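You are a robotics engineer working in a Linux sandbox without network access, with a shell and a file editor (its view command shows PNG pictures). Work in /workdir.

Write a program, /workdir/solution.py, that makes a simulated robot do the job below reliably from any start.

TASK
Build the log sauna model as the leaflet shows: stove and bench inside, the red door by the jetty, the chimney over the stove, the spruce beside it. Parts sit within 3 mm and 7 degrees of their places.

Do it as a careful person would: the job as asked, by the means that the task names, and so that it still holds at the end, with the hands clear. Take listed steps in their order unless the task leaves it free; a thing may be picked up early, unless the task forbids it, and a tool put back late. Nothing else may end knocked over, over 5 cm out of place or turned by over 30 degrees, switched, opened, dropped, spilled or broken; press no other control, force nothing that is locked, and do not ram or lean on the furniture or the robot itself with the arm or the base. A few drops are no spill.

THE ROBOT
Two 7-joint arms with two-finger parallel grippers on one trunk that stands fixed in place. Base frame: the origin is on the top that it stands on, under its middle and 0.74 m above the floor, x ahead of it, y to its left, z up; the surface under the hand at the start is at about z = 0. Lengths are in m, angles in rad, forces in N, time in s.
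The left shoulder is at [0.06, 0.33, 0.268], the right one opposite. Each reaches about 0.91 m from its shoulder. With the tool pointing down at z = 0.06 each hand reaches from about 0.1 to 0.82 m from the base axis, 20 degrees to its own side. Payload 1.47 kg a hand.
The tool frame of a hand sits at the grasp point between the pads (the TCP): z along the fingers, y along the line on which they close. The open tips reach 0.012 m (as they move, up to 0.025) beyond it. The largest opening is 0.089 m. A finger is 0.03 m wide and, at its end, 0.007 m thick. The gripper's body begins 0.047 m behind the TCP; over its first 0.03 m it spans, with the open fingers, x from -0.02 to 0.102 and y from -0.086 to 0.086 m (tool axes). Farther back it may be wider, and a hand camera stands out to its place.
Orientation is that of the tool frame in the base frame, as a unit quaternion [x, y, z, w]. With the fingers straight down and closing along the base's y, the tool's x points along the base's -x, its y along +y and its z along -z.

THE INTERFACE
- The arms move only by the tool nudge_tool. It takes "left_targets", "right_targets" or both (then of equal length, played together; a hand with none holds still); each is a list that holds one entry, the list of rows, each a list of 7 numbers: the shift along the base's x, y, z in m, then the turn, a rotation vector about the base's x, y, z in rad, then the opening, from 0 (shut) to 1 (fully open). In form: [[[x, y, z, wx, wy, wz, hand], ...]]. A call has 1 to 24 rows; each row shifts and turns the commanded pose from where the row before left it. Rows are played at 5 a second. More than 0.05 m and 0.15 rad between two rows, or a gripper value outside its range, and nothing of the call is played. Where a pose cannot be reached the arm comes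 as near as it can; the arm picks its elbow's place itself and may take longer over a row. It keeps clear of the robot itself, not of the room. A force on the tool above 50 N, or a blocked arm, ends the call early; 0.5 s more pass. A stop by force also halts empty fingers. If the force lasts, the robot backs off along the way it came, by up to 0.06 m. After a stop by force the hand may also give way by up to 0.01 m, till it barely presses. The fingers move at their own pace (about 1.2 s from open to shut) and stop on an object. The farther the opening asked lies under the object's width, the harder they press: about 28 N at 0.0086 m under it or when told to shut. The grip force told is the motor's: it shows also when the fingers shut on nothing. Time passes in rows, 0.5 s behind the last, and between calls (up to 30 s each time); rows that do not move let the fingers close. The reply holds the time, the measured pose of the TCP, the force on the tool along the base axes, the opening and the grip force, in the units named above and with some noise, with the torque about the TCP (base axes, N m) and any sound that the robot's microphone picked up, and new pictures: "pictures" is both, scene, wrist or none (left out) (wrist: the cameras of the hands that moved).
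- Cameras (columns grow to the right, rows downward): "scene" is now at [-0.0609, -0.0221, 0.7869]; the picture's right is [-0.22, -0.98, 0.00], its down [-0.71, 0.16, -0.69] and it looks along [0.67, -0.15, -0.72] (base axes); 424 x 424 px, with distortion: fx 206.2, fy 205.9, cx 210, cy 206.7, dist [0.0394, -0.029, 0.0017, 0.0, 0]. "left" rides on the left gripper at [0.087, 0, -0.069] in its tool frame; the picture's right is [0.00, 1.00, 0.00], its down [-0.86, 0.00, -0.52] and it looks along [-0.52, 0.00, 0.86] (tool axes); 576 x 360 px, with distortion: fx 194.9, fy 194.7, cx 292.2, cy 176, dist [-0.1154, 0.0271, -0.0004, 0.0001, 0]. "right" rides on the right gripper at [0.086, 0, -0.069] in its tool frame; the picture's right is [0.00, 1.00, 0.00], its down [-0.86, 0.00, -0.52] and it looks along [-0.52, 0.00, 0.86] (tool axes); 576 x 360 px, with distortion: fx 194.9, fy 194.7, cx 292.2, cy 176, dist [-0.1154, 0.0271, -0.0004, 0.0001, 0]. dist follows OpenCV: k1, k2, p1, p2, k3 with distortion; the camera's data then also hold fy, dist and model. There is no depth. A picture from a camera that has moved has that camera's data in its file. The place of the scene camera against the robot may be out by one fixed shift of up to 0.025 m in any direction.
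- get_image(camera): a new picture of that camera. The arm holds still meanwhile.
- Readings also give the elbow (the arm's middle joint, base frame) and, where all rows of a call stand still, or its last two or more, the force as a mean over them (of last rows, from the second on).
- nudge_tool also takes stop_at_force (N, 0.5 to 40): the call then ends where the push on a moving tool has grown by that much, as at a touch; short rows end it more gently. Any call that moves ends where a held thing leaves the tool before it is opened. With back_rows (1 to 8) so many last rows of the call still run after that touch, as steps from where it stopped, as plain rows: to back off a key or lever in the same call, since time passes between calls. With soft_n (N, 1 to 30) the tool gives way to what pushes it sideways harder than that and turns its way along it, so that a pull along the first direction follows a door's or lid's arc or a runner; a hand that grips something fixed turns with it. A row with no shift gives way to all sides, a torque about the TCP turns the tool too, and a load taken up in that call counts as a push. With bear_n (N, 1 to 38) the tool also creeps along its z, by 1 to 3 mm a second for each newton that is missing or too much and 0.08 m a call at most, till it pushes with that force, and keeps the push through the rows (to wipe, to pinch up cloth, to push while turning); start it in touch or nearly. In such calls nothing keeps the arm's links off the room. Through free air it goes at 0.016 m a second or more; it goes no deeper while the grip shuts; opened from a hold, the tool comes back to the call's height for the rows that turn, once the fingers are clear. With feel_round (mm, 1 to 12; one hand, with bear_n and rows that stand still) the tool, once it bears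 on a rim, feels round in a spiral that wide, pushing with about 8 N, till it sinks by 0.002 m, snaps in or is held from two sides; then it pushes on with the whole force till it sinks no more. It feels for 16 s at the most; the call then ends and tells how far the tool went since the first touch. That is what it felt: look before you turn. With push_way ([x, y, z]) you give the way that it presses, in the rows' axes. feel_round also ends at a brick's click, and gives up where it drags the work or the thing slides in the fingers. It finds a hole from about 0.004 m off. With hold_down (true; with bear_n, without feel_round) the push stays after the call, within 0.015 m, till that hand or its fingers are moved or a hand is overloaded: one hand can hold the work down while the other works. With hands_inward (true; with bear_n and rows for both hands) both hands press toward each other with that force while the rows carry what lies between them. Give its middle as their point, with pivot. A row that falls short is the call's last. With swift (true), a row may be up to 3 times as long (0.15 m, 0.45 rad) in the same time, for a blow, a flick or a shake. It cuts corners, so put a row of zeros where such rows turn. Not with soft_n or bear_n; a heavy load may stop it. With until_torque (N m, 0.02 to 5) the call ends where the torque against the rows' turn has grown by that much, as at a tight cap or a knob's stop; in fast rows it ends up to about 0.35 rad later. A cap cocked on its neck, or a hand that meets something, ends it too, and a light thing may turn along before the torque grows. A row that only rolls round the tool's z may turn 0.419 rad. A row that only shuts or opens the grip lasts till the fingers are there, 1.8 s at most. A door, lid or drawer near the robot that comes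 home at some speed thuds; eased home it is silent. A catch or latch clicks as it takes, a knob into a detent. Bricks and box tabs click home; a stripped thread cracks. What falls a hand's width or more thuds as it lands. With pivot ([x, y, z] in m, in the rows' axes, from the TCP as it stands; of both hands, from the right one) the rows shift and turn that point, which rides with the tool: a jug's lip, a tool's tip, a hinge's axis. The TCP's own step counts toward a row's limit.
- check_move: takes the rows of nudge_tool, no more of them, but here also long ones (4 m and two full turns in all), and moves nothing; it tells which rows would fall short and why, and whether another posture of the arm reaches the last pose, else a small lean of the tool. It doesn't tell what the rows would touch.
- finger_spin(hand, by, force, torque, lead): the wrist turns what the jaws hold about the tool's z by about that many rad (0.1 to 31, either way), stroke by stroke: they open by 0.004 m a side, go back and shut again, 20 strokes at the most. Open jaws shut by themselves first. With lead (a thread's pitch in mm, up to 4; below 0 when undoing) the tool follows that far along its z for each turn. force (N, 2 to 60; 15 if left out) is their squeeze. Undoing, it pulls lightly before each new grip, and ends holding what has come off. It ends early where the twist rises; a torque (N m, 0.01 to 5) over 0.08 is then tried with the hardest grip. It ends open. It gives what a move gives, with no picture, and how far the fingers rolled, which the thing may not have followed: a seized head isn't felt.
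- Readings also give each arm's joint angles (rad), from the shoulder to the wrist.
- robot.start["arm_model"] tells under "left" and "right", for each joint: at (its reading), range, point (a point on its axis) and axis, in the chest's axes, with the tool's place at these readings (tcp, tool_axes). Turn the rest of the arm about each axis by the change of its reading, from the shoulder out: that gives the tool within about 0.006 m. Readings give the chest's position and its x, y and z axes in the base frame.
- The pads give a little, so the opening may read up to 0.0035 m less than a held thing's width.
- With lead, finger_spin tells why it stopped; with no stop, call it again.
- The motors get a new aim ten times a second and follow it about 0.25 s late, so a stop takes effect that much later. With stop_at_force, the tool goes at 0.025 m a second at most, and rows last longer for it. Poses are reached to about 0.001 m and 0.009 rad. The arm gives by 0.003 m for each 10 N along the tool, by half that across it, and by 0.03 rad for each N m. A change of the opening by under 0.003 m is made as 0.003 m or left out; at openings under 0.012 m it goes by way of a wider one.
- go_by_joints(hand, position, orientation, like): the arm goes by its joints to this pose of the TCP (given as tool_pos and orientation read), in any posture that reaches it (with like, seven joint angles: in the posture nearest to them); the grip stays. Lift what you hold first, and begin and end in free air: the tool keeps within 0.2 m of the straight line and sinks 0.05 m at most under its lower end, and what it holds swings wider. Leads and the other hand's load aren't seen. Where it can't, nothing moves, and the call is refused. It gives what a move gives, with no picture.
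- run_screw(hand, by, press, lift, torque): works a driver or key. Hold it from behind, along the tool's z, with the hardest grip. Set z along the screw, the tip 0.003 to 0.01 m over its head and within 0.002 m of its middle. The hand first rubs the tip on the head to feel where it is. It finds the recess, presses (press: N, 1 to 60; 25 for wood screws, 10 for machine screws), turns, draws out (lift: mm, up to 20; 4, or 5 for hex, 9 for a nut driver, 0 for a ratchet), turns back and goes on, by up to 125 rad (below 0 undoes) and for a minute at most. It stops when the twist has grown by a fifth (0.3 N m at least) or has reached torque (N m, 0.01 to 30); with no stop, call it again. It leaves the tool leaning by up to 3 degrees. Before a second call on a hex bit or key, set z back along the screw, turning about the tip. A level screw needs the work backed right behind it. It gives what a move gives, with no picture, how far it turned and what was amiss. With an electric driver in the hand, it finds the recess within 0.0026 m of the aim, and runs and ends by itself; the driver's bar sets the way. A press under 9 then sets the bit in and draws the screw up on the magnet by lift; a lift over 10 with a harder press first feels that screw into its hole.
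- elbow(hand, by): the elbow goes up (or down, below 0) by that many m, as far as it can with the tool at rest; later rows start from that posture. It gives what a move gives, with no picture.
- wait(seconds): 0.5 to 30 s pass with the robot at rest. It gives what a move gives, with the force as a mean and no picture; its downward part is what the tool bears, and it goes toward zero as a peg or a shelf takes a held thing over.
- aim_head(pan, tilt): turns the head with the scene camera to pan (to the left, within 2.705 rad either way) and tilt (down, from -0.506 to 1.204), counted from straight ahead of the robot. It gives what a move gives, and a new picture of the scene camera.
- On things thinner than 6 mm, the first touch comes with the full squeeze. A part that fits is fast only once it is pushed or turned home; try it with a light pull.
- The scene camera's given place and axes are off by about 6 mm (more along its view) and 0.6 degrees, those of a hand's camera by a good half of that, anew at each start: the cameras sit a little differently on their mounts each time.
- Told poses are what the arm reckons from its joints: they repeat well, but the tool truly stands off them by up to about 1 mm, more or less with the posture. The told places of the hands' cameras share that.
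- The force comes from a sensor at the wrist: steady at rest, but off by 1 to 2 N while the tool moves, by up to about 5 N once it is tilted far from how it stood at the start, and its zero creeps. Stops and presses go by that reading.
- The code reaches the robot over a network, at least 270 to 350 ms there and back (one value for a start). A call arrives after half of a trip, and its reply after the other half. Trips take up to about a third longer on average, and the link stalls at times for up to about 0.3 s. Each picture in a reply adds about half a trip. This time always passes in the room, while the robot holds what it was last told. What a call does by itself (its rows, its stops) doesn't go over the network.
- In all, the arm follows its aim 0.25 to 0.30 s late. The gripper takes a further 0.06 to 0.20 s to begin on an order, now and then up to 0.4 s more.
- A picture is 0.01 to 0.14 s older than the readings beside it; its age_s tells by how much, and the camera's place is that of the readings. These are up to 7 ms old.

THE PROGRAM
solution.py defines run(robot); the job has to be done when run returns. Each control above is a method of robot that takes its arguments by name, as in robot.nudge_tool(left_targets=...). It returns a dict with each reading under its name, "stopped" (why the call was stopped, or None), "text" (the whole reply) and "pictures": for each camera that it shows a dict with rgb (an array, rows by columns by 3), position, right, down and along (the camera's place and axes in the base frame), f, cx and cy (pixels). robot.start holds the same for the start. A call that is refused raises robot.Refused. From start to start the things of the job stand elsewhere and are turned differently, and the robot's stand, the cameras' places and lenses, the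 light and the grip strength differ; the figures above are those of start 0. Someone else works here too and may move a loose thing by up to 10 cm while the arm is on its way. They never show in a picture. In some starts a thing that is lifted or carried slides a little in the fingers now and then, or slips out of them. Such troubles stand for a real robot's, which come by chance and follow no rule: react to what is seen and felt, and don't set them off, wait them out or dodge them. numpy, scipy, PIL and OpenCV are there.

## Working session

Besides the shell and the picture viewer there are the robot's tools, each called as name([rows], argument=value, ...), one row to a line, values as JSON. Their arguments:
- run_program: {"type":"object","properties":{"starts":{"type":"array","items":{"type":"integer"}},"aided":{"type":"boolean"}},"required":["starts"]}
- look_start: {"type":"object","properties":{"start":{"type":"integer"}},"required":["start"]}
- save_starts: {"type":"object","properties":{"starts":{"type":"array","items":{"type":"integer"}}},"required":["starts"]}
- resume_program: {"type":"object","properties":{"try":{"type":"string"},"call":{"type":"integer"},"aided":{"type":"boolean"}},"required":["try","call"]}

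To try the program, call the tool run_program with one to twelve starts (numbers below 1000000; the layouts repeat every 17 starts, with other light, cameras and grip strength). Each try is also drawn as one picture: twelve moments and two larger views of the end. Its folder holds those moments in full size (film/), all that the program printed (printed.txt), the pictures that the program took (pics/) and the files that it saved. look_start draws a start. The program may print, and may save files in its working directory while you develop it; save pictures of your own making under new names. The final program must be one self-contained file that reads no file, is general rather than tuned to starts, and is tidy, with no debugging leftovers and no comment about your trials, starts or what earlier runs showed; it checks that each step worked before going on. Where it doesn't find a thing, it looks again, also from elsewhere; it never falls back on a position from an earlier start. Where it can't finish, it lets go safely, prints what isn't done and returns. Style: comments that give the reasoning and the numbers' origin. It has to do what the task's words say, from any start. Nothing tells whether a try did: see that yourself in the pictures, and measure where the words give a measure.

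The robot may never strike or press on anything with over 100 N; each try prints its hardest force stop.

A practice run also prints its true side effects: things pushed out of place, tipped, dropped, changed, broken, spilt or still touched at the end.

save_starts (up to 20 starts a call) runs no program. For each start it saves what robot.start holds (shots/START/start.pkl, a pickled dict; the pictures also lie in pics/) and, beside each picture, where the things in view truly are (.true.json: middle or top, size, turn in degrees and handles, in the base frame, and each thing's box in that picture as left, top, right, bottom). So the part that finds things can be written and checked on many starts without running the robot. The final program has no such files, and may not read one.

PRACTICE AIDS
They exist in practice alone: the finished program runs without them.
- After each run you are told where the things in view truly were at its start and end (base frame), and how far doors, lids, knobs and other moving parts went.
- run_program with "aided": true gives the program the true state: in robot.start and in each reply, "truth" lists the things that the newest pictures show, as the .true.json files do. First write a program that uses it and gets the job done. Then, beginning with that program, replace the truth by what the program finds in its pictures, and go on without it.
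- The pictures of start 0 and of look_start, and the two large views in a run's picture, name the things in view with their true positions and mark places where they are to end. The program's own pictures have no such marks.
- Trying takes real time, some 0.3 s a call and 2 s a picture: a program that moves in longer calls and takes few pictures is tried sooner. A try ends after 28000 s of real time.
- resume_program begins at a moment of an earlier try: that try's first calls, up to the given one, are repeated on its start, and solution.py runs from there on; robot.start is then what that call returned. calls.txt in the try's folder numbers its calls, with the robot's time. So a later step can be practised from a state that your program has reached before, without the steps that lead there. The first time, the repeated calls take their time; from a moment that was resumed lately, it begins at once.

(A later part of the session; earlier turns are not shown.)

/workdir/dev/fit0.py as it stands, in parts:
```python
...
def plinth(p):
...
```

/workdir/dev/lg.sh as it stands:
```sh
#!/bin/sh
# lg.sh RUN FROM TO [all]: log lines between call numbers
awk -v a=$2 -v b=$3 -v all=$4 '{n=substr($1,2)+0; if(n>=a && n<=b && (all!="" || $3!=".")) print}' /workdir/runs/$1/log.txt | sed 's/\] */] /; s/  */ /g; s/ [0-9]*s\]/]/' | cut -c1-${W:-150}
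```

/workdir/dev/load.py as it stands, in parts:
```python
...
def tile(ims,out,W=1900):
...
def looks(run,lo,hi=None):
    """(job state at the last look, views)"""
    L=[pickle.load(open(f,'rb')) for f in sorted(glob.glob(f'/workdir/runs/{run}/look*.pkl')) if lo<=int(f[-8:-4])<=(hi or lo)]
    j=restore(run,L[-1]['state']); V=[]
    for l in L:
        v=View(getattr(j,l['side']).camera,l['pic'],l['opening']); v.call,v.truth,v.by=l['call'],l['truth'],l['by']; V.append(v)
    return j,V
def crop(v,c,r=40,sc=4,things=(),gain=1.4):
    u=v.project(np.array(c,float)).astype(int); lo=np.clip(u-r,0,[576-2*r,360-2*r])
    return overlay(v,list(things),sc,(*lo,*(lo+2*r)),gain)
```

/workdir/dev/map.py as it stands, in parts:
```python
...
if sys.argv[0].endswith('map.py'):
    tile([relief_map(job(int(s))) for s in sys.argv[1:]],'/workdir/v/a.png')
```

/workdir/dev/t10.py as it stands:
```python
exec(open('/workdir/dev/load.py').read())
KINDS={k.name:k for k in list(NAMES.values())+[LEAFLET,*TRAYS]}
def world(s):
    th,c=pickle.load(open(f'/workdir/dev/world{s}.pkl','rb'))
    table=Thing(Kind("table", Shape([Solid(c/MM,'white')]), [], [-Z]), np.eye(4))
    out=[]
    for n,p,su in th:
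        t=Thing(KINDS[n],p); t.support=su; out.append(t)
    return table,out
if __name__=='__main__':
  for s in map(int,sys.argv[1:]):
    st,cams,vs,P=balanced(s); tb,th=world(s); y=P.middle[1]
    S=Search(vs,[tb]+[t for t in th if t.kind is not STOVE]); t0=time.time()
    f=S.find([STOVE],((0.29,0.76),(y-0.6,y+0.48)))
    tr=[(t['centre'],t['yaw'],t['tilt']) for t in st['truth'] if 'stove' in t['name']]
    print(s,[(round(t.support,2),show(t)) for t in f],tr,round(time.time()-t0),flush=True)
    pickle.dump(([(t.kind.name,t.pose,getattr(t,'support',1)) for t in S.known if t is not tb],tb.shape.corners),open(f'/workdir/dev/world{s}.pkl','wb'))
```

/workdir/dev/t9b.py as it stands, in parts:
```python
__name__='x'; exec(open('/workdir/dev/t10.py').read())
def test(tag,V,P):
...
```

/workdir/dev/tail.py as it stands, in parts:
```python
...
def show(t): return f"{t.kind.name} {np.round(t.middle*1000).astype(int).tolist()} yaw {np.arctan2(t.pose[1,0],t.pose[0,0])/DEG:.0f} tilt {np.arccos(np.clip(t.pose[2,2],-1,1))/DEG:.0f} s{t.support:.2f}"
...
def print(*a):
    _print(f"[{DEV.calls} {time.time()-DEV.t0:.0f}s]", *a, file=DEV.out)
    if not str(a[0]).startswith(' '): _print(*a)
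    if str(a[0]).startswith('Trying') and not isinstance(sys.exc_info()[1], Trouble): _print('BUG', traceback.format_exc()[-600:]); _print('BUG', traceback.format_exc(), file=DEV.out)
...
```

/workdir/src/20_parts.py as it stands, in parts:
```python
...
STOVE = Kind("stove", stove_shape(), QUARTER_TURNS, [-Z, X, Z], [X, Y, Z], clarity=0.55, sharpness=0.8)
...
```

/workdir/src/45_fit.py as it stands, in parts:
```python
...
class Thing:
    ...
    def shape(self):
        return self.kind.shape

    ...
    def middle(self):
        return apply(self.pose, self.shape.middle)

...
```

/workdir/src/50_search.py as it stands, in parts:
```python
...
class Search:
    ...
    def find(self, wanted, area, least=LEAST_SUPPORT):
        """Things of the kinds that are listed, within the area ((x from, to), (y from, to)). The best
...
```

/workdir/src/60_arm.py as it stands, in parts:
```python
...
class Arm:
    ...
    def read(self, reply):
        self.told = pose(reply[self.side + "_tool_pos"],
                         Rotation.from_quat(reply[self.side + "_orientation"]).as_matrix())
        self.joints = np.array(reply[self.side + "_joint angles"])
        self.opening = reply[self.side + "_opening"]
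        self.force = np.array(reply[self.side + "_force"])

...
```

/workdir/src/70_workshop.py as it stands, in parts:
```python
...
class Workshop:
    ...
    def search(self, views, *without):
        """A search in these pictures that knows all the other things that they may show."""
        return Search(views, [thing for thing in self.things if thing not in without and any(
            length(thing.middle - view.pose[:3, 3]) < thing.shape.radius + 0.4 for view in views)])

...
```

```bash
cd /workdir; W=150 dev/lg.sh 020_start39 345 420 | head -50; cat src/30_reach.py | sed -n 1,168p
```

```text
[347] confirm True short log [563, -326, 19] yaw 90 tilt 0 s0.84 [ 1. -1.4 0.6 -0. -0.2 1.9] 0
[354] load 0.98 [-0.3 -0.1 0.2 -1.4 0.8 1. ] 14.1
[354] way l [ 0.64 1.25 0.49 0.7 -0.11 0.86 -0.8 ] [ 0.32 0.37 0.51 2. -0.99 0.64 1.51]
[355] Trying again, since the short log has slipped out of the fingers.
[355] == step 5 short log 1
[355] unload left short log True False
[355] find_near short log [ 563. -299. 0.]
[356] way l [ 0.65 1.22 0.49 0.66 -0.1 0.93 -0.78] [ 0.61 0.93 0.54 1.1 -0.54 0.93 1.17]
[358] way l [ 0.64 0.92 0.5 1.11 -0.5 0.91 1.15] [ 0.46 0.78 0.52 1.53 -0.77 0.39 -2.54]
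[360] way l [ 0.45 0.78 0.53 1.52 -0.8 0.39 -2.52] [ 0. -0.05 -1. 1.77 0. 1.44 0. ]
[363] way r [-0.12 -0.05 -0.88 1.78 0. 1.44 -0.01] [ 0.1 -0.03 0. 2.43 -0.03 0.44 2.48]
[365] note find_near short log [521, -299, 16] yaw 94 tilt 90 s0.59
[365] sweep; missing 1 ['short log']
[365] way r [ 0.32 -0.03 -0.22 2.43 -0.04 0.44 2.49] [-0.27 0. -0.28 2.15 0. 0.99 -0.27]
[367] way r [-0. -0. -0.55 2.16 -0. 0.98 -0.27] [-0.17 -0.06 -0.08 2.31 0.1 0.5 -0.21]
[369] way r [-0.17 -0.06 -0.09 2.31 0.09 0.5 -0.21] [-0.02 -0.22 0. 2.39 0. 0.97 -0.01]
[371] way r [-0.07 -0.22 0.05 2.39 0.01 0.97 -0.02] [ 0.22 -0.07 0. 2.33 -0.09 0.49 0.19]
[373] way r [ 0.18 -0.07 0.04 2.33 -0.08 0.49 0.18] [ 0.52 -0.03 0. 2.19 0. 0.98 0.26]
[375] way r [ 0.32 -0.03 0.2 2.19 0. 0.98 0.26] [ 0.62 0.22 0. 1.95 -0.22 0.6 0.49]
[377] way r [ 0.61 0.22 0.01 1.95 -0.22 0.6 0.48] [0.86 0.46 0. 1.54 0. 1.15 0.43]
[379] way r [ 0.84 0.46 0.03 1.54 -0.01 1.14 0.43] [ 0. -0.05 -1. 1.77 0. 1.44 0. ]
[381] way l [-0.14 -0.04 -0.87 1.77 0.01 1.44 -0.01] [ 0.15 -0.08 0.04 2.34 -0.08 0.49 0.16]
[384] way l [ 0.18 -0.08 0.01 2.34 -0.09 0.49 0.18] [-0.05 -0.22 0. 2.39 0. 0.97 -0.03]
[386] note find_missing short log [532, -178, 57] yaw 6 tilt 90 s0.16
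[386] examine short log [532, -178, 57] yaw 6 tilt 90 s0.16
[386] way l [-0.06 -0.22 0.01 2.38 0. 0.98 -0.03] [ 0.56 0.91 0.45 1. -0.36 1.3 -1.02]
[388] way l [ 0.57 0.9 0.41 1.01 -0.33 1.29 -1.04] [ 0.34 0.53 0.47 1.89 -0.78 0.22 -2.53]
[390] way l [ 0.32 0.54 0.49 1.89 -0.8 0.22 -2.51] [ 0.63 0.99 0.5 0.87 -0.42 1.36 1.8 ]
[392] confirm False short log [532, -178, 57] yaw 6 tilt 90 s0.11 [0. 0. 0. 0. 0. 0.] 0
[392] find_near short log [ 532. -178. 57.]
[392] way l [ 0.67 0.97 0.41 0.87 -0.35 1.35 1.78] [ 0.41 0.45 0.44 1.66 -0.25 0.77 -1.42]
[394] way l [ 0.4 0.46 0.46 1.67 -0.26 0.77 -1.41] [ 0.34 0.29 0.5 2.1 -0.55 0.22 2.47]
[396] sweep; missing 1 ['short log']
[396] way l [ 0.38 0.28 0.46 2.1 -0.51 0.22 2.44] [ 0. -0.05 -1. 1.77 0. 1.44 0. ]
[398] way r [-0.11 -0.04 -0.89 1.77 0. 1.44 -0. ] [-0.25 0.11 -0.28 2.1 0.26 0.56 -0.46]
[400] way r [-0.25 0.12 -0.27 2.1 0.25 0.56 -0.45] [-0.21 -0.12 -0.16 2.29 -0.02 0.97 -0.17]
[402] way r [-0.17 -0.12 -0.21 2.29 -0.03 0.98 -0.17] [-0.08 -0.11 0. 2.36 0.03 0.49 -0.07]
[404] way r [-0.02 -0.1 -0.06 2.36 0.03 0.48 -0.07] [ 0.19 -0.2 0. 2.36 0. 0.97 0.1 ]
[406] way r [ 0.19 -0.19 0.01 2.36 0. 0.98 0.1 ] [ 0.38 0.01 0. 2.23 -0.16 0.51 0.32]
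[408] way r [ 0.26 0.01 0.13 2.24 -0.17 0.51 0.33] [0.67 0.12 0. 2. 0. 1.01 0.33]
[410] way r [ 0.62 0.13 0.05 2. -0.01 1.02 0.34] [ 0.73 0.39 0. 1.71 -0.23 0.68 0.54]
[412] way r [ 0.71 0.39 0.03 1.71 -0.25 0.69 0.55] [ 0. -0.05 -1. 1.77 0. 1.44 0. ]
[414] way l [-0.04 -0.05 -0.96 1.77 0. 1.44 0. ] [ 0.19 -0.16 0.11 2.32 0.02 0.97 0.14]
[417] way l [ 0.23 -0.16 0.07 2.33 0.01 0.97 0.14] [ 0.02 -0.11 0. 2.37 -0.01 0.48 0.02]
[419] note find_missing short log [534, -166, 57] yaw -1 tilt 26 s0.16
[419] examine short log [534, -166, 57] yaw -1 tilt 26 s0.16
[419] way l [ 0.09 -0.11 -0.07 2.37 -0.03 0.49 0.03] [ 0.58 0.99 0.44 0.86 -0.37 1.36 -1.84]
# ---------------------------------------------------------------------------
# Reach and room
# ---------------------------------------------------------------------------

def link_points(spacing, rollers, collar, top=1.0):
    """Points on the hull of rollers (x, z, from y, to y, radius) and a collar (x, z, radius), up to a height."""
    corners = [(u, y, w) for x, z, y0, y1, radius in rollers for u, w in circle(radius, 12, x, z) for y in (y0, y1)]
    corners += [(collar[0], *p) for p in circle(collar[2], 12, 0, collar[1])]
    points = Shape([Solid(corners, "white")]).skin(spacing * MM)
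    return points[points[:, 2] < top].astype(np.float32)


# The links' hulls (mm, from pictures; x along the link, y along its hinge), each after the numbers of the
# joints that give its origin, its x and its y. The upper arm bulges to the left and the forearm to the right.
LINKS = ((0, 2, 1, link_points(13, [(0, 0, 40, 100, 50), (105, 0, -45, 100, 50)], (195, 0, 48), top=0.01)),
         (0, 2, 3, link_points(16, [(293, -52, 0, 70, 46)], (195, 0, 48), top=-0.01)),
         (3, 4, 3, link_points(16, [(0, 0, -90, 0, 45), (110, 77, -90, 30, 42)], (200, 77, 42), top=0.03)),
         (4, 4, 5, link_points(28, [(0, 0, -90, 70, 44)], (-142, 0, 42))),
         (5, 6, 5, link_points(28, [(0, 0, -45, 70, 44), (0, 76, -42, 42, 44)], (97, 76, 44))))


class Chain:
    """One arm's kinematics, from the model that the robot gives of itself."""

    def __init__(self, start, side):
        model = start["arm_model"][side]
        chest = pose(start["chest position"], np.transpose(start["chest axes"]))
        self.at = np.array(model["at"])
        self.points = apply(chest, model["point"])
        self.axes = unit(np.array(model["axis"]) @ chest[:3, :3].T)
        self.tool = chest @ pose(model["tcp"], Rotation.from_matrix(np.transpose(model["tool_axes"])).as_matrix())
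        self.shoulder = self.points[0]
        self.sense = np.sign(self.axes[0, 2])       # the left arm counts its odd joints the other way
        # Plans stay off the joints' ends, where the arm swings its elbow down to go on,
        # and off the straight elbow (0.4 rad), where it cannot follow a row.
        self.low, self.high = np.array(model["range"]).T + [[0.3], [-0.3]]
        self.low[3] = 0.6
        self.margin = 8 * MM        # the links touch things 4 mm before their hulls here do
        self.refused = np.zeros((0, 7))     # postures that the robot would not take

    def forward(self, joints):
        """Tool poses, and each joint's point and axis, for a stack of postures."""
        rotation, shift, points, axes = np.eye(3)[None], np.zeros((len(joints), 3)), [], []
        for point, axis, angle in zip(self.points, self.axes, (joints - self.at).T[..., None, None]):
            points.append(rotation @ point + shift)
            axes.append(np.broadcast_to(rotation @ axis, shift.shape))
            cross = np.cross(np.eye(3), axis)
            rotation = rotation @ (np.eye(3) + np.sin(angle) * cross + (1 - np.cos(angle)) * (cross @ cross))
            shift = points[-1] - rotation @ point
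        return pose(shift, rotation) @ self.tool, np.stack(points, 1), np.stack(axes, 1)

    def jacobians(self, joints):
        """Tool poses, and the tool's twist for a turn of each joint. A turn of 1 rad counts like a shift of 0.3 m."""
        tools, points, axes = self.forward(joints)
        return tools, np.concatenate([np.cross(axes, tools[:, None, :3, 3] - points), 0.3 * axes], 2)

    def agility(self, joints):
        """How well the tool can go in its worst direction. This falls to 0 with shoulder and wrist both straight."""
        return np.linalg.svd(self.jacobians(joints)[1], compute_uv=False)[:, -1]

    def solve(self, tools, seed=None):
        """Postures with the elbow up (the third joint stays as in the seed) and whether they reach the poses."""
        joints = self.rough_postures(tools) if seed is None else np.array(seed, float)
        busy = np.arange(len(tools))
        for _ in range(25):
            reached, jacobian = self.jacobians(joints[busy])
            error = twist_between(reached, tools[busy]) * [1, 1, 1, 0.3, 0.3, 0.3]
            jacobian[:, 2] = 0
            damped = jacobian.transpose(0, 2, 1) @ jacobian + 1e-4 * np.eye(6)
            step = (jacobian @ np.linalg.solve(damped, error[..., None]))[..., 0]
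            joints[busy] += step / np.maximum(1, np.abs(step).max(1, keepdims=True) / 0.5)
            joints[:, 3] = np.maximum(joints[:, 3], 0.5)
            busy = busy[length(error) > 0.5 * MM]
            if not len(busy):
                break
        joints[:, 6] = (joints[:, 6] + np.pi) % (2 * np.pi) - np.pi
        reaches = ((joints > self.low) & (joints < self.high)).all(1)
        reaches[busy] = False
        return joints, reaches

    def rough_postures(self, tools):
        """A half-bent arm that faces each pose's wrist, with the hand rolled to suit."""
        way = apply(tools, [[0, 0, -0.25]])[:, 0] - self.shoulder
        joints = np.tile([0, 0.3, 0, 1.6, 0, 1.2, 0], (len(tools), 1))
        heading = np.arctan2(way[:, 1], way[:, 0])
        # Turned to the right, the shoulder's bulge would face the leaflet: there the third joint takes a share.
        share = 0.7 * np.clip(heading + 0.15, -1, 0)
        joints[:, 0], joints[:, 2] = self.sense * (heading - share), self.sense * share
        roll = Rotation.from_matrix((inverse(self.forward(joints)[0]) @ tools)[:, :3, :3]).as_quat()
        joints[:, 6] = self.sense * 2 * np.arctan(roll[:, 2] / (roll[:, 3] + 1e-12))
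        return joints

    def skin(self, joints):
        """Points on the arm's links, for a stack of postures."""
        _, points, axes = self.forward(joints)
        frames = ((points[:, origin], self.sense * axes[:, along], axes[:, hinge], link) for origin, along, hinge, link in LINKS)
        return np.concatenate([apply(pose(origin, np.stack([x, y, np.cross(x, y)], -1)).astype(np.float32), link)
                               for origin, x, y, link in frames], 1)

    def room_to_robot(self, skin):
        """How far these points stay from the other arm, parked upright over its shoulder, and from the head's mast."""
        columns = ((self.shoulder[0], -self.shoulder[1], 0.095), (-0.06, 0, 0.075))
        return np.min([np.hypot(skin[..., 0] - x, skin[..., 1] - y).min(-1) - radius for x, y, radius in columns], 0)

    def distrust(self, joints):
        """A cost for postures like those that the robot has refused."""
        return 10 * np.exp(-(length(joints[:, None, :6] - self.refused[:, :6]) / 0.3) ** 2).sum(1)


class Relief:
    """A height map of the table and what stands on it, with cells of 1 mm. A pose that is free
    in such a map can also be reached from straight above, which is how the hands come and go."""

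    def __init__(self, things, area=((0.1, 0.85), (-1.2, 1.0)), floor=0.0):
        self.corner, self.floor = np.array(area)[:, 0], floor
        self.height = np.full(np.rint(np.ptp(area, axis=1) / MM).astype(int), floor, np.float32)
        self.widened = {0: self.height}
        for thing in things:
            self.add(thing)

    def add(self, thing):
        self.widened = {0: self.height}
        for solid in thing.shape.solids:
            self.add_solid(solid, thing.pose)

    def add_solid(self, solid, place):
        (i0, i1), (j0, j1) = ((cells.min(), cells.max() + 1) for cells in self.cells(apply(place, solid.corners)))
        x, y = np.ogrid[i0:i1, j0:j1]
        x, y = x * MM + self.corner[0], y * MM + self.corner[1]
        top, bottom = np.inf, -np.inf
        for a, b, c, d in solid.planes @ inverse(place):
            z = -(a * x + b * y + d) / (c + 1e-12)
            top, bottom = (np.minimum(top, z), bottom) if c + 1e-12 > 0 else (top, np.maximum(bottom, z))
        window = self.height[i0:i1, j0:j1]
        np.maximum(window, np.where(top >= bottom, top, self.floor), out=window, casting="unsafe")

    def cells(self, points):
        return [((points[..., k] - corner) / MM + 0.5).clip(0, size - 1).astype(int)
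                for k, (corner, size) in enumerate(zip(self.corner.tolist(), self.height.shape))]

    def under(self, points, margin=0):
        """The greatest height within so many mm of each point."""
        if margin not in self.widened:
            disc = cv2.getStructuringElement(cv2.MORPH_ELLIPSE if margin < 8 else cv2.MORPH_RECT, (2 * margin + 1,) * 2)
            self.widened[margin] = cv2.dilate(self.height, disc)
        i, j = self.cells(points)
        return self.widened[margin].ravel()[i * self.height.shape[1] + j]

    def headroom(self, points, margin):
        """For each set of points, how far it could sink with that margin to the sides."""
        return (points[..., 2] - self.under(points, margin)).min(-1)

    def let_down(self, shape, place, pivot):
        """The pose in which a thing comes to rest if its weight acts at the pivot: it may lean on a tray's edge."""
        for _ in range(3):
            points = apply(place, shape.skin(4 * MM))
            centre = apply(place, shape.middle) + pivot
            lifts = np.c_[np.ones(len(points)), (points - centre)[:, :2]]
            lift, slope_x, slope_y = linprog([1, 0, 0], -lifts, points[:, 2] - self.under(points),
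                                             bounds=[(None, None), (-0.15, 0.15), (-0.15, 0.15)]).x
            place = twisted(pose(centre), [0, 0, lift, slope_y, -slope_x, 0]) @ pose(-centre) @ place
        return place

    def arm_headroom(self, chain, joints):
        skin = chain.skin(joints)
        return np.minimum(self.headroom(skin, 7) - chain.margin, chain.room_to_robot(skin))
```

```bash
cd /workdir; W=130 dev/lg.sh 020_start39 0 347 | grep -v " way \| load \|plinth\|short -\|short [0-9]\|let go" | cut -c1-140 | head -70
```

```text
[0] == step 0 stove 0
[6] sweep; missing 17 ['stove', 'bench', 'long log']
[43] table [492, -62, 0] yaw 0 tilt 0 s0.00 0
[43] leaflet [252, -131, 130] yaw 3 tilt 0 s0.52 0
[43] narrow tray [524, 135, 4] yaw 2 tilt 0 s0.59 0
[43] wide tray [536, -415, 4] yaw 0 tilt 0 s0.47 0
[43] roof [468, -519, 39] yaw 28 tilt 0 s0.45 0
[43] long log [529, 137, 19] yaw 92 tilt 0 s0.75 -0.65
[43] long log [441, 134, 19] yaw 92 tilt 0 s0.73 -0.52
[43] long log [616, 141, 19] yaw 92 tilt 0 s0.73 -0.7
[43] door log [485, 135, 19] yaw 93 tilt 0 s0.61 0.56
[43] door log [661, 143, 19] yaw 92 tilt 1 s0.62 0.56
[43] door log [573, 139, 19] yaw 93 tilt 0 s0.59 0.62
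[43] bench [662, -488, 25] yaw 160 tilt 0 s0.79 0
[43] gable [470, -325, 30] yaw 90 tilt 0 s0.76 0
[43] short log [607, -325, 18] yaw 90 tilt 0 s0.75 0
[43] short log [515, -325, 18] yaw 90 tilt 0 s0.74 0
[43] short log [652, -375, 19] yaw 79 tilt 0 s0.72 0
[43] gable [424, -325, 30] yaw -90 tilt 0 s0.72 0
[43] short log [562, -325, 18] yaw 90 tilt 0 s0.69 0
[43] spruce [287, 191, 12] yaw 83 tilt 103 s0.54 0
[43] chimney [342, 112, 9] yaw 168 tilt 88 s0.53 0
[43] stove [749, -501, 11] yaw -23 tilt 90 s0.11 0
[43] examine roof [468, -519, 39] yaw 28 tilt 0 s0.45
[50] confirm True roof [468, -519, 38] yaw 28 tilt 0 s0.59 [-0.2 -0.1 -0.5 -1.1 -1.2 -1.4] 0
[50] note examine roof [468, -519, 38] yaw 28 tilt 0 s0.59
[50] examine spruce [287, 191, 12] yaw 83 tilt 103 s0.54
[62] confirm True spruce [286, 192, 11] yaw 83 tilt 103 s0.59 [-0.6 0.7 -1.3 0.6 -0.2 -2.2] 0
[62] note examine spruce [286, 192, 11] yaw -3 tilt 102 s0.61
[62] examine chimney [342, 112, 9] yaw 168 tilt 88 s0.53
[74] confirm True chimney [341, 112, 9] yaw 166 tilt 89 s0.63 [-0.4 0.6 -0.8 0.4 -2.8 7. ] 0
[74] note examine chimney [341, 112, 9] yaw 167 tilt 89 s0.63
[74] examine stove [749, -501, 11] yaw -23 tilt 90 s0.11
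[87] confirm False stove [749, -501, 11] yaw -23 tilt 90 s0.00 [0. 0. 0. 0. 0. 0.] 0
[87] find_near stove [ 749. -501. 11.]
[92] note find_near stove [640, -544, 26] yaw 90 tilt 0 s0.42
[92] examine stove [640, -544, 26] yaw 90 tilt 0 s0.42
[103] confirm True stove [641, -544, 26] yaw 90 tilt 0 s0.49 [ 0.4 0.4 -0.3 1.9 0.7 0.9] 0
[103] note examine stove [641, -544, 26] yaw -0 tilt 0 s0.50
[103] take right stove [641, -544, 26] yaw -0 tilt 0 s0.50 cost 1.6 final True handover False slant [0, 0] grip [-5. -0. 38.] w 22
[107] confirm True stove [640, -544, 26] yaw 0 tilt 0 s0.28 [-0.4 -0.2 0.2 -0.2 2.4 4.3] 0
[144] == step 1 bench 0
[144] take right bench [662, -488, 25] yaw 160 tilt 0 s0.79 cost 1.7 final True handover False slant [0, 0] grip [-6. 0. 47.] w 14
[148] confirm True bench [662, -488, 25] yaw 160 tilt 0 s0.80 [-0.2 -0.1 0.3 0.1 0.8 -2.1] 0
[167] == step 2 door log 0
[167] take right door log [485, 135, 19] yaw 93 tilt 0 s0.61 cost 2.1 final True handover False slant [0, 0] grip [-10. -0. 23.] w
[171] confirm True door log [484, 136, 19] yaw 92 tilt 0 s0.86 [-0.9 0.6 -0.3 2.5 0.3 -2.3] 0.84
[190] == step 3 long log 0
[190] take right long log [529, 137, 19] yaw 92 tilt 0 s0.75 cost 1.7 final True handover False slant [0, 0] grip [-10. -0. 19.] w
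[194] confirm True long log [528, 138, 19] yaw 92 tilt 0 s0.88 [-0.5 0.5 -0.2 1.2 -0.3 -1.3] -0.57
[213] == step 4 short log 0
[213] take right short log [652, -375, 19] yaw 79 tilt 0 s0.72 cost 5.0 final True handover False slant [15, 15] grip [19. -0. 31.
[217] confirm True short log [651, -375, 19] yaw 79 tilt 0 s0.88 [-0.8 -0.4 0. -0.4 0.2 -0.9] 0
[228] Trying again, since there is no room for the hand as it holds the short log now.
[228] == step 4 short log 1
[228] unload right short log False False
[241] examine short log [434, -709, 7] yaw 2 tilt 0 s0.11
[249] confirm False short log [434, -709, 7] yaw 2 tilt 0 s0.00 [0. 0. 0. 0. 0. 0.] 0
[249] find_near short log [ 434. -709. 7.]
[255] == step 4 short log 1
[255] sweep; missing 1 ['short log']
[276] note find_missing short log [529, -182, 38] yaw -1 tilt 0 s0.15
[276] examine short log [529, -182, 38] yaw -1 tilt 0 s0.15
[283] confirm False short log [529, -182, 38] yaw -1 tilt 0 s0.19 [0. 0. 0. 0. 0. 0.] 0
[283] find_near short log [ 529. -182. 38.]
[287] sweep; missing 1 ['short log']
[310] note find_missing short log [529, -182, 39] yaw 179 tilt 0 s0.16
[310] examine short log [529, -182, 39] yaw 179 tilt 0 s0.16
[316] confirm False short log [529, -182, 39] yaw 179 tilt 0 s0.18 [0. 0. 0. 0. 0. 0.] 0
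[316] find_near short log [ 529. -182. 39.]
```

```bash
cd /workdir; W=130 dev/lg.sh 025_start50 95 420 | grep -v " way " | cut -c1-130 | head -70; cat dev/load.py | sed -n 80,120p
```

```text
[97] leaflet leaflet [256, -492, 130] yaw -1 tilt 0 s0.38
[97] slide_leaflet to leaflet [208, -718, 130] yaw -10 tilt 0 s0.00
[116] leaflet leaflet [198, -713, 130] yaw -11 tilt 0 s0.38
[116] == step 0 stove 0
[116] take right stove [709, -887, 17] yaw 85 tilt 0 s0.63 cost 7.2 final True handover False slant [60, 60] grip [-0. 16. 38.] w 
[119] confirm True stove [709, -887, 18] yaw 85 tilt 0 s0.65 [-0. 0. 0.5 -0. -0.3 -4.7] 0
[126] load 0.76 [-0. -0.2 0.2 -2.5 4. -3.5] 22.1
[131] Trying again, since the stove has slipped out of the fingers.
[131] == step 0 stove 1
[131] unload right stove True False
[131] find_near stove [ 511. -443. 0.]
[138] examine bench [618, -772, 37] yaw 67 tilt 26 s0.25
[149] confirm False bench [618, -772, 37] yaw 67 tilt 26 s0.19 [0. 0. 0. 0. 0. 0.] 0
[149] find_near bench [ 618. -772. 37.]
[154] sweep; missing 2 ['stove', 'bench']
[174] note find_missing bench [615, -772, 43] yaw 67 tilt 0 s0.28
[174] examine bench [615, -772, 43] yaw 67 tilt 0 s0.28
[183] confirm False bench [615, -772, 43] yaw 67 tilt 0 s0.17 [0. 0. 0. 0. 0. 0.] 0
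[183] find_near bench [ 615. -772. 43.]
[187] sweep; missing 2 ['stove', 'bench']
[205] note find_missing bench [611, -780, 42] yaw 66 tilt 0 s0.29
[205] examine bench [611, -780, 42] yaw 66 tilt 0 s0.29
[217] confirm False bench [611, -780, 42] yaw 66 tilt 0 s0.15 [0. 0. 0. 0. 0. 0.] 0
[217] find_near bench [ 611. -780. 42.]
[226] plinth 0.94 [-0.3 -0.1 0. -0. -0. 0.7]
[226] == step 0 stove 1
[226] Trying again, since no stove is to be seen.
[226] == step 0 stove 2
[226] sweep; missing 2 ['stove', 'bench']
[245] note find_missing bench [613, -774, 40] yaw 150 tilt 90 s0.25
[245] examine bench [613, -774, 40] yaw 150 tilt 90 s0.25
[254] confirm False bench [613, -774, 40] yaw 150 tilt 90 s0.14 [0. 0. 0. 0. 0. 0.] 0
[254] find_near bench [ 613. -774. 40.]
[261] note find_near bench [617, -773, 38] yaw 64 tilt 28 s0.25
[261] examine bench [617, -773, 38] yaw 64 tilt 28 s0.25
[272] confirm False bench [617, -773, 38] yaw 64 tilt 28 s0.21 [0. 0. 0. 0. 0. 0.] 0
[272] find_near bench [ 617. -773. 38.]
[277] sweep; missing 2 ['stove', 'bench']
[295] note find_missing bench [612, -776, 37] yaw -107 tilt 81 s0.32
[295] examine bench [612, -776, 37] yaw -107 tilt 81 s0.32
[307] confirm False bench [612, -776, 37] yaw -107 tilt 81 s0.16 [0. 0. 0. 0. 0. 0.] 0
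[307] find_near bench [ 612. -776. 37.]
[314] Trying again, since no stove is to be seen.
[314] == step 0 stove 3
[319] sweep; missing 2 ['stove', 'bench']
[337] table [464, -319, 0] yaw 0 tilt 0 s0.00 0
[337] leaflet [195, -713, 130] yaw -12 tilt 0 s0.44 0
[337] narrow tray [531, -214, 4] yaw -0 tilt 0 s0.62 0
[337] wide tray [532, -767, 4] yaw -0 tilt 0 s0.44 0
[337] plinth [538, -455, 15] yaw 96 tilt 0 s0.00 0
[337] roof [390, -868, 35] yaw 160 tilt 4 s0.42 0
[337] long log [624, -216, 18] yaw 90 tilt 0 s0.78 -0.74
[337] long log [536, -216, 19] yaw 90 tilt 0 s0.75 -0.68
[337] long log [449, -216, 19] yaw 90 tilt 0 s0.72 -0.51
[337] door log [580, -216, 19] yaw 90 tilt 0 s0.66 0.66
[337] door log [492, -216, 18] yaw 90 tilt 1 s0.63 0.54
[337] long log [605, -697, 18] yaw 90 tilt 0 s0.58 -0.67
[337] gable [468, -677, 30] yaw -90 tilt 0 s0.77 0
[337] short log [513, -677, 18] yaw 90 tilt 0 s0.73 0
[337] short log [693, -717, 16] yaw 119 tilt 13 s0.73 0
[337] short log [560, -677, 18] yaw 90 tilt 1 s0.66 0
[337] gable [359, -690, 10] yaw 85 tilt 96 s0.61 0
[337] short log [669, -196, 18] yaw 90 tilt 0 s0.48 0
[337] bench [614, -772, 41] yaw -111 tilt 0 s0.40 0
[337] spruce [404, -176, 41] yaw -2 tilt 0 s0.48 0
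[337] chimney [404, -261, 30] yaw 91 tilt 0 s0.72 0
[337] stove [484, -202, 46] yaw 156 tilt 138 s0.12 0
[337] examine roof [390, -868, 35] yaw 160 tilt 4 s0.42
[344] confirm True roof [390, -868, 34] yaw 160 tilt 4 s0.63 [-0.4 -0.4 -1.3 -2.3 0.3 -0.4] 0
[344] note examine roof [390, -868, 34] yaw 160 tilt 4 s0.63
def looks(run,lo,hi=None):
    """(job state at the last look, views)"""
    L=[pickle.load(open(f,'rb')) for f in sorted(glob.glob(f'/workdir/runs/{run}/look*.pkl')) if lo<=int(f[-8:-4])<=(hi or lo)]
    j=restore(run,L[-1]['state']); V=[]
    for l in L:
        v=View(getattr(j,l['side']).camera,l['pic'],l['opening']); v.call,v.truth,v.by=l['call'],l['truth'],l['by']; V.append(v)
    return j,V
def crop(v,c,r=40,sc=4,things=(),gain=1.4):
    u=v.project(np.array(c,float)).astype(int); lo=np.clip(u-r,0,[576-2*r,360-2*r])
    return overlay(v,list(things),sc,(*lo,*(lo+2*r)),gain)
```

```bash
cd /workdir; cat src/55_plan.py
```

```text
# ---------------------------------------------------------------------------
# Grips, and chains of them that take a part from where it lies to its place
# ---------------------------------------------------------------------------

# Ways to come at a part or to leave it: the play of each jaw and the room outside it (mm), and a cost.
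JAW_PLAYS = ((7, 4, 0.0), (4, 3, 0.6), (2.5, 2, 1.5), (1.5, 1, 4.0))
# A plan that is under way is not given up for the last millimetre: the hand stops at a touch.
LAST_PLAYS = (*JAW_PLAYS, (1.5, 0, 8.0))
HANDOVER_PLAY = 6 * MM
LEAFLET_OFF = pose(-0.07 * Z)       # from the grip on the leaflet to where the hand is clear of it
HOVER = 0.045           # the hand stops this far above a grip or a place, to look
# Costs count a slant of 40 degrees as 1. On that scale:
REGRIP_COST, HANDOVER_COST, LEAFLET_COST = 6.0, 12.0, 8.0


class Grips(SimpleNamespace):
    """A table of grips on a part: the tool's pose in the part's frame, the width between the jaws,
    a cost, and a number shared by the grips that come from one direction to one stretch of the part."""

    def __getitem__(self, chosen):
        return Grips(**{name: column[chosen] for name, column in vars(self).items()})

    def best_by_direction(self, costs, count):
        order = np.lexsort((costs, self.direction))
        rank = np.arange(len(order)) - np.searchsorted(self.direction[order], self.direction[order])
        return order[(rank < count) & np.isfinite(costs[order])]


@functools.cache
def all_grips(kind):
    shape, rows = kind.shape, []
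    steps = np.arange(-shape.radius, shape.radius, MM)
    for number, axis in enumerate(kind.grip_axes):
        start = -Z if abs(axis[2]) < 0.5 else X
        cells = shape.middle + np.reshape(steps[:, None, None] * start + steps[:, None] * np.cross(axis, start), (-1, 3))
        enter, leave = shape.crossings(cells, np.tile(axis, (len(cells), 1)))
        hit = enter < leave
        near, far = np.where(hit, enter, np.inf).min(1), np.where(hit, leave, -np.inf).max(1)
        cells, near, far = cells[hit.any(1)] - shape.middle, near[hit.any(1)], far[hit.any(1)]
        for step in range(24):
            way = turn(*axis * step * 15 * DEG) @ start
            side = np.cross(axis, way)
            x, z = cells @ side, cells @ way
            for aside in np.arange(-4, 5) * (10 * MM if np.ptp(x) > 0.06 else 5 * MM):
                lane, wider_lane = np.abs(x - aside) < 16 * MM, np.abs(x - aside) < 18 * MM
                for tip in (z[lane].min() + np.array([6, 9, 12, 16, 21, 28, 36, 45]) * MM if lane.any() else ()):
                    between, about = lane & (z < tip), wider_lane & (z < tip + 2 * MM)
                    low, high = near[between].min(), far[between].max()
                    # The jaws must meet faces or ridges. On a slope they would squeeze the part out.
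                    if max(low - near[about].min(), far[about].max() - high) > 0.4 * MM or tip > z[lane].max() + 3 * MM:
                        continue
                    touched = between & (z > tip - 38 * MM) & (near < low + 0.6 * MM) & (far > high - 0.6 * MM)
                    if touched.sum() < 12 or high - low > 0.06:
                        continue
                    lever = length(cells[touched].mean(0) * [1, 1, 0.5])
                    cost = 30 / np.sqrt(touched.sum() + 20) + (lever / 0.03) ** 2 + abs(aside) / 0.05
                    tcp = shape.middle + aside * side + (low + high) / 2 * axis + (tip - fingertip(high - low)) * way
                    stretch = 1 + np.sign(aside) * (abs(aside) > 0.025)
                    rows += [(pose(tcp, np.transpose([flip * side, flip * axis, way])), high - low, cost,
                              int(150 * number + 6 * step + 2 * stretch + (flip > 0))) for flip in (1, -1)]
    return Grips(**dict(zip(("tool", "width", "cost", "direction"), map(np.array, zip(*rows)))))


@functools.lru_cache(maxsize=40)
def own_relief(kind, up):
    """The part alone, with this direction of it upward and its middle at the origin, and its pose there."""
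    place = pose(rotation=turn_onto(up, UP)) @ pose(-kind.shape.middle)
    return Relief([Thing(kind, place)], around((0, 0), 0.14), floor=-1.0), place


def room_for_hand(kind, grips, place, relief, plays_to_try=JAW_PLAYS):
    """For grips on a part in this pose: the cost of the widest play that the
    surroundings and the part itself leave the jaws (inf: none), and that play."""
    own, own_place = own_relief(kind, tuple(place[2, :3].round(2)))
    costs, plays = np.full(len(grips.tool), np.inf), np.zeros(len(grips.tool))
    tools, own_tools = ((T @ grips.tool).astype(np.float32) for T in (place, own_place))
    widths = np.round(grips.width / MM) * MM
    # Slanted by more than 70 degrees, the hand's body meets the table before the fingers get anywhere.
    worth_trying = tools[:, 2, 2] < -np.cos(70 * DEG)
    for width in np.unique(widths[worth_trying]):
        for play, room, cost in plays_to_try:
            left = np.flatnonzero(worth_trying & (widths == width) & np.isinf(costs))
            opening = width + 2 * play * MM
            pads, rest = hand_points(opening)
            # The tips come forward as the jaws close.
            over_ground = 2 * MM + max(fingertip(width) - fingertip(opening), 0)
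            for frames, ground, points, margin, least in (
                    (tools, relief, pads, room, over_ground), (own_tools, own, pads, int(play > 3), 0),
                    (tools, relief, rest, room + 3, 5 * MM), (own_tools, own, rest, 3, 2 * MM)):
                left = left[ground.headroom(apply(frames[left], points), margin) > (least if room else least / 3)]
            # A part that sits a little askew in the fingers swings the hand's body out by much more.
            cramped = relief.headroom(apply(tools[left], rest), 13) < 12 * MM
            costs[left], plays[left] = cost + 1.5 * cramped, play * MM
    return costs, plays


def posture_costs(chain, tools, relief):
    """How awkward it is for an arm to come down onto these poses (inf: it cannot)."""
    costs = np.full(len(tools), np.inf)
    near = np.flatnonzero(length(apply(tools, [[0, 0, -0.22]])[:, 0] - chain.shoulder) < 0.78)
    if len(near):
        joints, reaches = chain.solve(tools[near])
        near, joints = near[reaches], joints[reaches]
    if len(near):
        above, reaches = chain.solve(shifted(tools[near], HOVER * UP), joints)
        clear = relief.arm_headroom(chain, joints)
        to_ends = np.minimum(joints - chain.low, chain.high - joints)
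        slant = np.arccos(np.clip(-tools[near, 2, 2], -1, 1))
        cost = ((slant / (40 * DEG)) ** 2 + (np.maximum(1 - to_ends / 0.3, 0) ** 2).sum(1)
                + np.maximum(1 - clear / 0.02, 0) * 3 + np.maximum(np.abs(above - joints).max(1) - 0.25, 0) * 5)
        # A wrist that is bent back has to pass through its straight posture to get there.
        cost += 2 * np.clip((0.45 - joints[:, 5]) / 0.6, 0, 1)
        costs[near] = np.where(reaches & (clear > 0), cost + chain.distrust(joints), np.inf)
    return costs


def access_costs(kind, grips, places, relief, arms):
    """What it costs to take a part from each pose, or to leave it there: by pose, arm and grip."""
    costs = np.full((len(places), len(arms), len(grips.tool)), np.inf, np.float32)
    room = np.array([room_for_hand(kind, grips, place, relief)[0] for place in places]).reshape(costs.shape[::2])
    where, which = np.nonzero(np.isfinite(room))
    for k, arm in enumerate(arms):
        for some in np.array_split(np.arange(len(where)), len(where) // 2000 + 1):
            i, j = where[some], which[some]
            costs[i, k, j] = room[i, j] + arm.reluctance + posture_costs(arm.chain, places[i] @ grips.tool[j], relief)
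    return costs


def cheapest(costs):
    return np.unravel_index(costs.argmin(), costs.shape)


def resting_poses(kind, relief, arms):
    """Poses in which a part may be set down on the way: on roomy, flat spots within easy reach."""
    pitch = 4 * MM
    spots = np.dstack(np.meshgrid(np.arange(0.34, 0.85, pitch), np.arange(-1.0, 0.9, pitch)))
    ground = relief.under(spots, 2)
    flat = (cv2.dilate(ground, None) - cv2.erode(ground, None) < MM) & (np.abs(ground - TRAY_HEIGHT / 2) < 6 * MM)
    room = cv2.distanceTransform(flat.astype(np.uint8), cv2.DIST_L2, 5) * pitch
    # The arms are most agile about 0.52 m from their shoulders.
    strains = [np.abs(length(spots - arm.chain.shoulder[:2]) - 0.52) for arm in arms]
    poses = []
    for strain in strains + [np.max(strains, 0)]:
        best = cheapest(np.where(room > 0.025, 0.3 * strain - np.minimum(room, 0.08), np.inf))
        room[length(spots - spots[best]) < 0.05] = 0
        for down in kind.downs:
            poses.extend(kind.resting(down, *spots[best], np.arange(12) * 30 * DEG, ground[best]))
    points = apply(np.array(poses), kind.shape.skin(8 * MM))
    level = relief.under(points, 7).max(1) - relief.under(points).min(1) < MM
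    return np.array(poses)[level]


def room_between_hands(first, second):
    """How near two hands with these grips get to each other, as the one comes and the other goes."""
    room = np.inf
    for holder, mover in ((first, second), (second, first)):
        points = np.vstack(hand_points(mover.width + 2 * HANDOVER_PLAY))[::3]
        points = np.vstack([points - back * Z for back in (0, 0.015, 0.03)])
        room = min(room, hand_shape(holder.width).depths(apply(inverse(holder.tool) @ mover.tool, points)).min())
    return room


def meeting_pose(arms, grips, relief):
    """The part's pose in the air in which two arms hold it best with these grips, and its cost."""
    random = np.random.default_rng(0)
    places = pose(random.uniform([0.42, -0.15, 0.2], [0.6, 0.15, 0.3], (4000, 3)), Rotation.random(4000, 0).as_matrix())
    tools = [places @ grip.tool for grip in grips]
    # Each hand comes from its own side and rather from above.
    inward = (tools[0] - tools[1])[:, :3, 2] @ unit(arms[1].chain.shoulder - arms[0].chain.shoulder)
    fit = (inward > 0.9) & (np.maximum(tools[0][:, 2, 2], tools[1][:, 2, 2]) < -0.2)
    costs = np.where(fit, 0, np.inf)
    for arm, tool, grip in zip(arms, tools, grips):
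        for back in (0, 0.1):
            fit = np.isfinite(costs)
            stand = tool[fit] @ pose(-back * Z)
            room = relief.headroom(apply(stand, hand_points(grip.width)[1]), 20)
            costs[fit] += np.where(room > 0.03, posture_costs(arm.chain, stand, relief) / 2, np.inf)
    return places[costs.argmin()], costs.min()


class Move(SimpleNamespace):
    """The next move of a part: an arm takes it (in this frame, one of its symmetries) with a grip,
    perhaps hands it over, and sets it down in a pose, which is final or not. The cost is that of the whole way."""
    handover = drag = None


def plan_direct(part, grips, goals, to_goals, relief, arms):
    totals = access_costs(part.kind, grips, part.pose[None], relief, arms) + grips.cost + to_goals
    goal, arm, grip = best = cheapest(totals)
    return Move(cost=totals[best], part=part, frame=np.eye(4), arm=arms[arm], grip=grips[grip],
                place=goals[goal], final=True)


def plan_detour(part, grips, goals, to_goals, relief, arms):
    """The best way with up to three stops, or with a handover, to turn the part over or to change arms."""
    kind = part.kind
    from_here = access_costs(kind, grips, part.pose @ kind.symmetries, relief, arms)
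    chosen = np.unique(np.concatenate([grips.best_by_direction(grips.cost + costs, 2)
                                       for costs in (0, *from_here.min(0), *to_goals.min(0))]))
    grips, from_here = grips[chosen], from_here[..., chosen]
    rests = resting_poses(kind, relief, arms)
    places = np.concatenate([goals, rests])
    access = np.concatenate([to_goals[..., chosen], access_costs(kind, grips, rests, relief, arms)])
    # Backward from the goal: the cost of finishing from each pose, and from each grip.
    from_place = np.where(np.arange(len(places)) < len(goals), 0, np.inf)
    for _ in range(4):
        onward = access + from_place[:, None, None]
        from_place[len(goals):] = REGRIP_COST + (access + grips.cost + onward.min(0)).min((1, 2))[len(goals):]
    taking, finishing = from_here.min(0) + grips.cost, onward.min(0)

    def move(cost, first, last):
        place = onward[:, last[0], last[1]].argmin()
        return Move(cost=cost, part=part, frame=kind.symmetries[from_here[:, first[0], first[1]].argmin()],
                    arm=arms[first[0]], grip=grips[first[1]], place=places[place], final=place < len(goals))

    best = move((taking + finishing).min(), *[cheapest(taking + finishing)] * 2)
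    # The hands' bodies need the two grips to come from well apart.
    apart = grips.tool[:, :3, 2] @ grips.tool[:, :3, 2].T < np.cos(75 * DEG)
    for giver, taker in itertools.permutations(range(2)):
        totals = np.where(apart, HANDOVER_COST + taking[giver][:, None] + grips.cost + finishing[taker], np.inf)
        for first, second in zip(*np.unravel_index(np.argsort(totals, None)[:1500], totals.shape)):
            if totals[first, second] > best.cost - 1.5 or np.isinf(totals[first, second]):
                break
            room = room_between_hands(grips[first], grips[second])
            total = totals[first, second] + (max(0.015 - room, 0) / 0.005) ** 2
            if room > 4 * MM and total < best.cost - 1.5:
                meeting, cost = meeting_pose((arms[giver], arms[taker]), (grips[first], grips[second]), relief)
                if total + cost / 2 < best.cost:
                    best = move(total + cost / 2, (giver, first), (taker, second))
                    best.handover = SimpleNamespace(arm=arms[taker], grip=grips[second], place=meeting)
    return best


def pressing_pose(part, places, relief, arms):
    """The cost, the arm and the tool's pose (in the part's frame) for a shut hand to press on
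    the part's top, near its centre of weight, and to stay on it through these poses of the part."""
    alone, centre = Relief([part]), apply(part.pose, part.shape.balance)
    spots = centre + MM * np.array([(0, 0, 0)] + [(*p, 0) for r in (5, 9) for p in circle(r, 8)])
    spots[:, 2] = alone.under(spots)
    spots = spots[spots[:, 2] > spots[:, 2].max() - MM]
    spot, yaw, pitch = (grid.ravel() for grid in np.meshgrid(
        np.arange(len(spots)), np.arange(24) * 15 * DEG, np.arange(-6, 7) * 10 * DEG))
    # A slanted hand bears on an edge of its tips.
    tools = hand_pose(spots[spot], yaw, pitch) @ pose(np.outer(np.sign(pitch), 0.016 * X) - fingertip(0) * Z)
    tools, choices = inverse(part.pose) @ tools, []
    for arm in arms:
        costs = arm.reluctance + length((spots[spot] - centre)[:, :2]) / (5 * MM)
        for place in places:
            left = np.flatnonzero(np.isfinite(costs))
            pads, rest = (apply(place @ tools[left], points) for points in hand_points(0))
            clear = (relief.headroom(pads, 3) > 2 * MM) & (relief.headroom(rest, 6) > 6 * MM)
            costs[left] += np.where(clear, posture_costs(arm.chain, place @ tools[left], relief), np.inf) / len(places)
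        choices.append((costs.min(), arm, tools[costs.argmin()]))
    return min(choices, key=lambda choice: choice[0])


def plan_drag(part, relief, arms):
    """A way over level ground to where the jaws can get at a part that lies hemmed in or too far out."""
    kind, middle = part.kind, pose(part.middle)
    steps = np.stack(np.meshgrid(np.arange(-25, 26), np.arange(-25, 26), np.arange(-7, 8), indexing="ij"), -1)
    twists = np.zeros((steps[..., 0].size, 6))
    twists[:, [0, 1, 5]] = steps.reshape(-1, 3) * [8 * MM, 8 * MM, 9 * DEG]
    places = (twisted(middle, twists) @ inverse(middle) @ part.pose).reshape(*steps.shape[:3], 4, 4)
    # The part may brush past things: its outline is taken 3 mm smaller. Its middle has to stay borne.
    points = part.shape.skin(8 * MM)
    points = points - 3 * MM * np.sign(points - part.shape.middle) * (np.abs(points - part.shape.middle) > 3 * MM)
    ground = relief.under(part.middle[None])[0]
    free = np.array([relief.under(apply(row, points)).max(-1) < ground + 5 * MM for row in places])
    free &= relief.under(apply(places, 0.7 * (points[::10] - part.shape.middle) + part.shape.middle)).min(-1) > ground - MM
    here = (steps == 0).all(-1)
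    distance = np.where(here, 0, np.inf)
    for _ in range(45):
        distance = np.where(free | here, np.minimum(distance, minimum_filter(distance, 3) + 1), np.inf)
    cells = np.random.default_rng(0).permutation(np.argwhere(np.isfinite(distance)))[:150]
    grips = all_grips(kind)
    grips = grips[np.isfinite(room_for_hand(kind, grips, part.pose, Relief([], floor=ground))[0])]
    grips = grips[grips.best_by_direction(grips.cost, 3)]
    access = access_costs(kind, grips, places[tuple(cells.T)], relief, arms).min(1) + grips.cost
    # The place is to allow several good grips, not just one.
    costs = np.sort(access, 1)[:, :8].mean(1) + 0.15 * distance[tuple(cells.T)]
    for k in np.argsort(costs)[:min(np.isfinite(costs).sum(), 20)]:
        way = [cells[k]]
        while distance[tuple(way[0])]:
            before = np.argwhere((np.abs(steps - steps[tuple(way[0])]).max(-1) == 1) & (distance < distance[tuple(way[0])]))
            way.insert(0, before[length(steps[tuple(before.T)]).argmin()])
        way = places[tuple(np.transpose(way))]
        cost, arm, tool = pressing_pose(part, way[np.linspace(0, len(way) - 1, 4).astype(int)], relief, arms)
        if np.isfinite(cost):
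            return Move(cost=cost + costs[k], part=part, arm=arm, drag=SimpleNamespace(tool=tool, way=way))
    return Move(cost=np.inf)


def plan(parts, goal, relief_without, arms, whim=0.0):
    """The next move that brings one of these like parts to the goal at the least cost (inf: there is none).
    The grips' costs are changed at random by up to whim, so that a grip that has failed gives way to another."""
    kind = parts[0].kind
    goals, grips = goal @ kind.symmetries, all_grips(kind)[:]
    grips.cost = grips.cost + np.random.default_rng(int(10 * whim)).uniform(0, whim, 2000)[grips.direction]
    to_goals = access_costs(kind, grips, goals, relief_without(*parts), arms)
    best = Move(cost=np.inf)
    for planner, good_enough in ((plan_direct, 4.0), (plan_detour, 4.0 + REGRIP_COST)):
        for part in parts:
            if best.cost > good_enough + whim:
                best = min(best, planner(part, grips, goals, to_goals, relief_without(part), arms), key=lambda m: m.cost)
    return best


def way_aside(leaflet, relief, arm):
    """Poses that take the leaflet out from under the right upper arm, which cannot sink past its top edge to reach far
    things (None: this arm cannot do it). It is swung back about its left end, away from the parts, and pushed right."""
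    end = apply(leaflet.pose, [0, 0.211, 0])
    swung = pose(end, turn(z=-10 * DEG)) @ pose([0, -0.211, 0])
    # Its left corner keeps just behind the line on which it stood, where no part can lie.
    along = turn(z=-3 * DEG) @ leaflet.pose[:3, 1]
    # With that corner at y = -0.525 it is well clear of the right arm, and the left arm is near the end of its reach.
    for y in (-0.525, -0.5, -0.475):
        way = np.array([leaflet.pose, swung, shifted(swung, min(y - end[1], 0) * along)])
        # The grip has to have some ease in hand, since the leaflet must also be got back.
        if leaflet_grip(way, relief, arm)[0] < 8:
            return way


def leaflet_grip(way, relief, arm):
    """The cost, the tool's pose (in the leaflet's frame) and the first posture for holding its left edge through
    these poses. The hand lies about level, camera down, with its wrist bent away from the right shoulder."""
    up_slope, dip, swivel = (grid.ravel() for grid in np.meshgrid((0.14, 0.16, 0.18, 0.2), (0, 0.08, 0.16), (0.35, 0.7)))
    tools = LEAFLET_FACE @ pose(np.outer(up_slope, Z) + [-0.002, 0.211, 0], turn(x=dip) @ np.transpose([-Z, X, -Y]))
    joints = np.tile([0.9, 0.9, 0, 1.5, 2.3, 0.8, -0.3], (len(tools), 1))
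    joints[:, 2], costs, postures = swivel, 0, []
    for stands in (way[0] @ tools @ LEAFLET_OFF, *(way[:, None] @ tools), way[-1] @ tools @ LEAFLET_OFF):
        joints, reaches = arm.chain.solve(stands, joints)
        room = np.minimum(relief.headroom(apply(stands, np.vstack(hand_points(0.05))), 6), relief.arm_headroom(arm.chain, joints))
        # A wrist or an elbow that stands straight cannot follow rows in all directions.
        cost = 0.3 / np.abs(joints[:, 5]) + 0.02 / room + 30 * np.maximum(0.8 - joints[:, 3], 0) + arm.chain.distrust(joints)
        costs = costs + np.where(reaches & (room > 0), cost, np.inf)
        postures.append(joints)
    return costs.min(), tools[costs.argmin()], postures[0][[costs.argmin()]]
```

```bash
cd /workdir; cat > dev/t9.py <<'E'
__name__='x'; exec(open('/workdir/dev/t10.py').read())
for lo,hi in ((154,174),(187,205),(226,245)):
    j,V=looks('025_start50',lo,hi)
    y=j.plinth.middle[1]
    t0=time.time()
    S=j.search(V); area=((0.12,0.77),(y-0.6,y+0.55))
    f=S.find([STOVE],area)
    print([(show(t),round(t.support,2)) for t in f],time.time()-t0)
ims=[crop(v,(0.227,-0.247,0.01),40,3,f) for v in V]
tile(ims,'/workdir/v/a.png',1250)
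print([t for t in j.fixtures if t.kind.name=='table'][0].shape.corners[:,:2][::2])
E
OMP_NUM_THREADS=1 python dev/t9.py
```

```text
[('stove [205, -358, 11] yaw 104 tilt 90', np.float64(0.34))] 5.494640350341797
[('stove [205, -358, 10] yaw 110 tilt 90', np.float64(0.35))] 5.8333213329315186
[('stove [206, -357, 11] yaw 88 tilt 90', np.float64(0.35))] 5.295620441436768
[[ 0.732  0.397]
 [ 0.456  0.393]
 [ 0.188  0.149]
 [ 0.188 -1.035]
 [ 0.736 -1.031]
 [ 0.74   0.377]]
```

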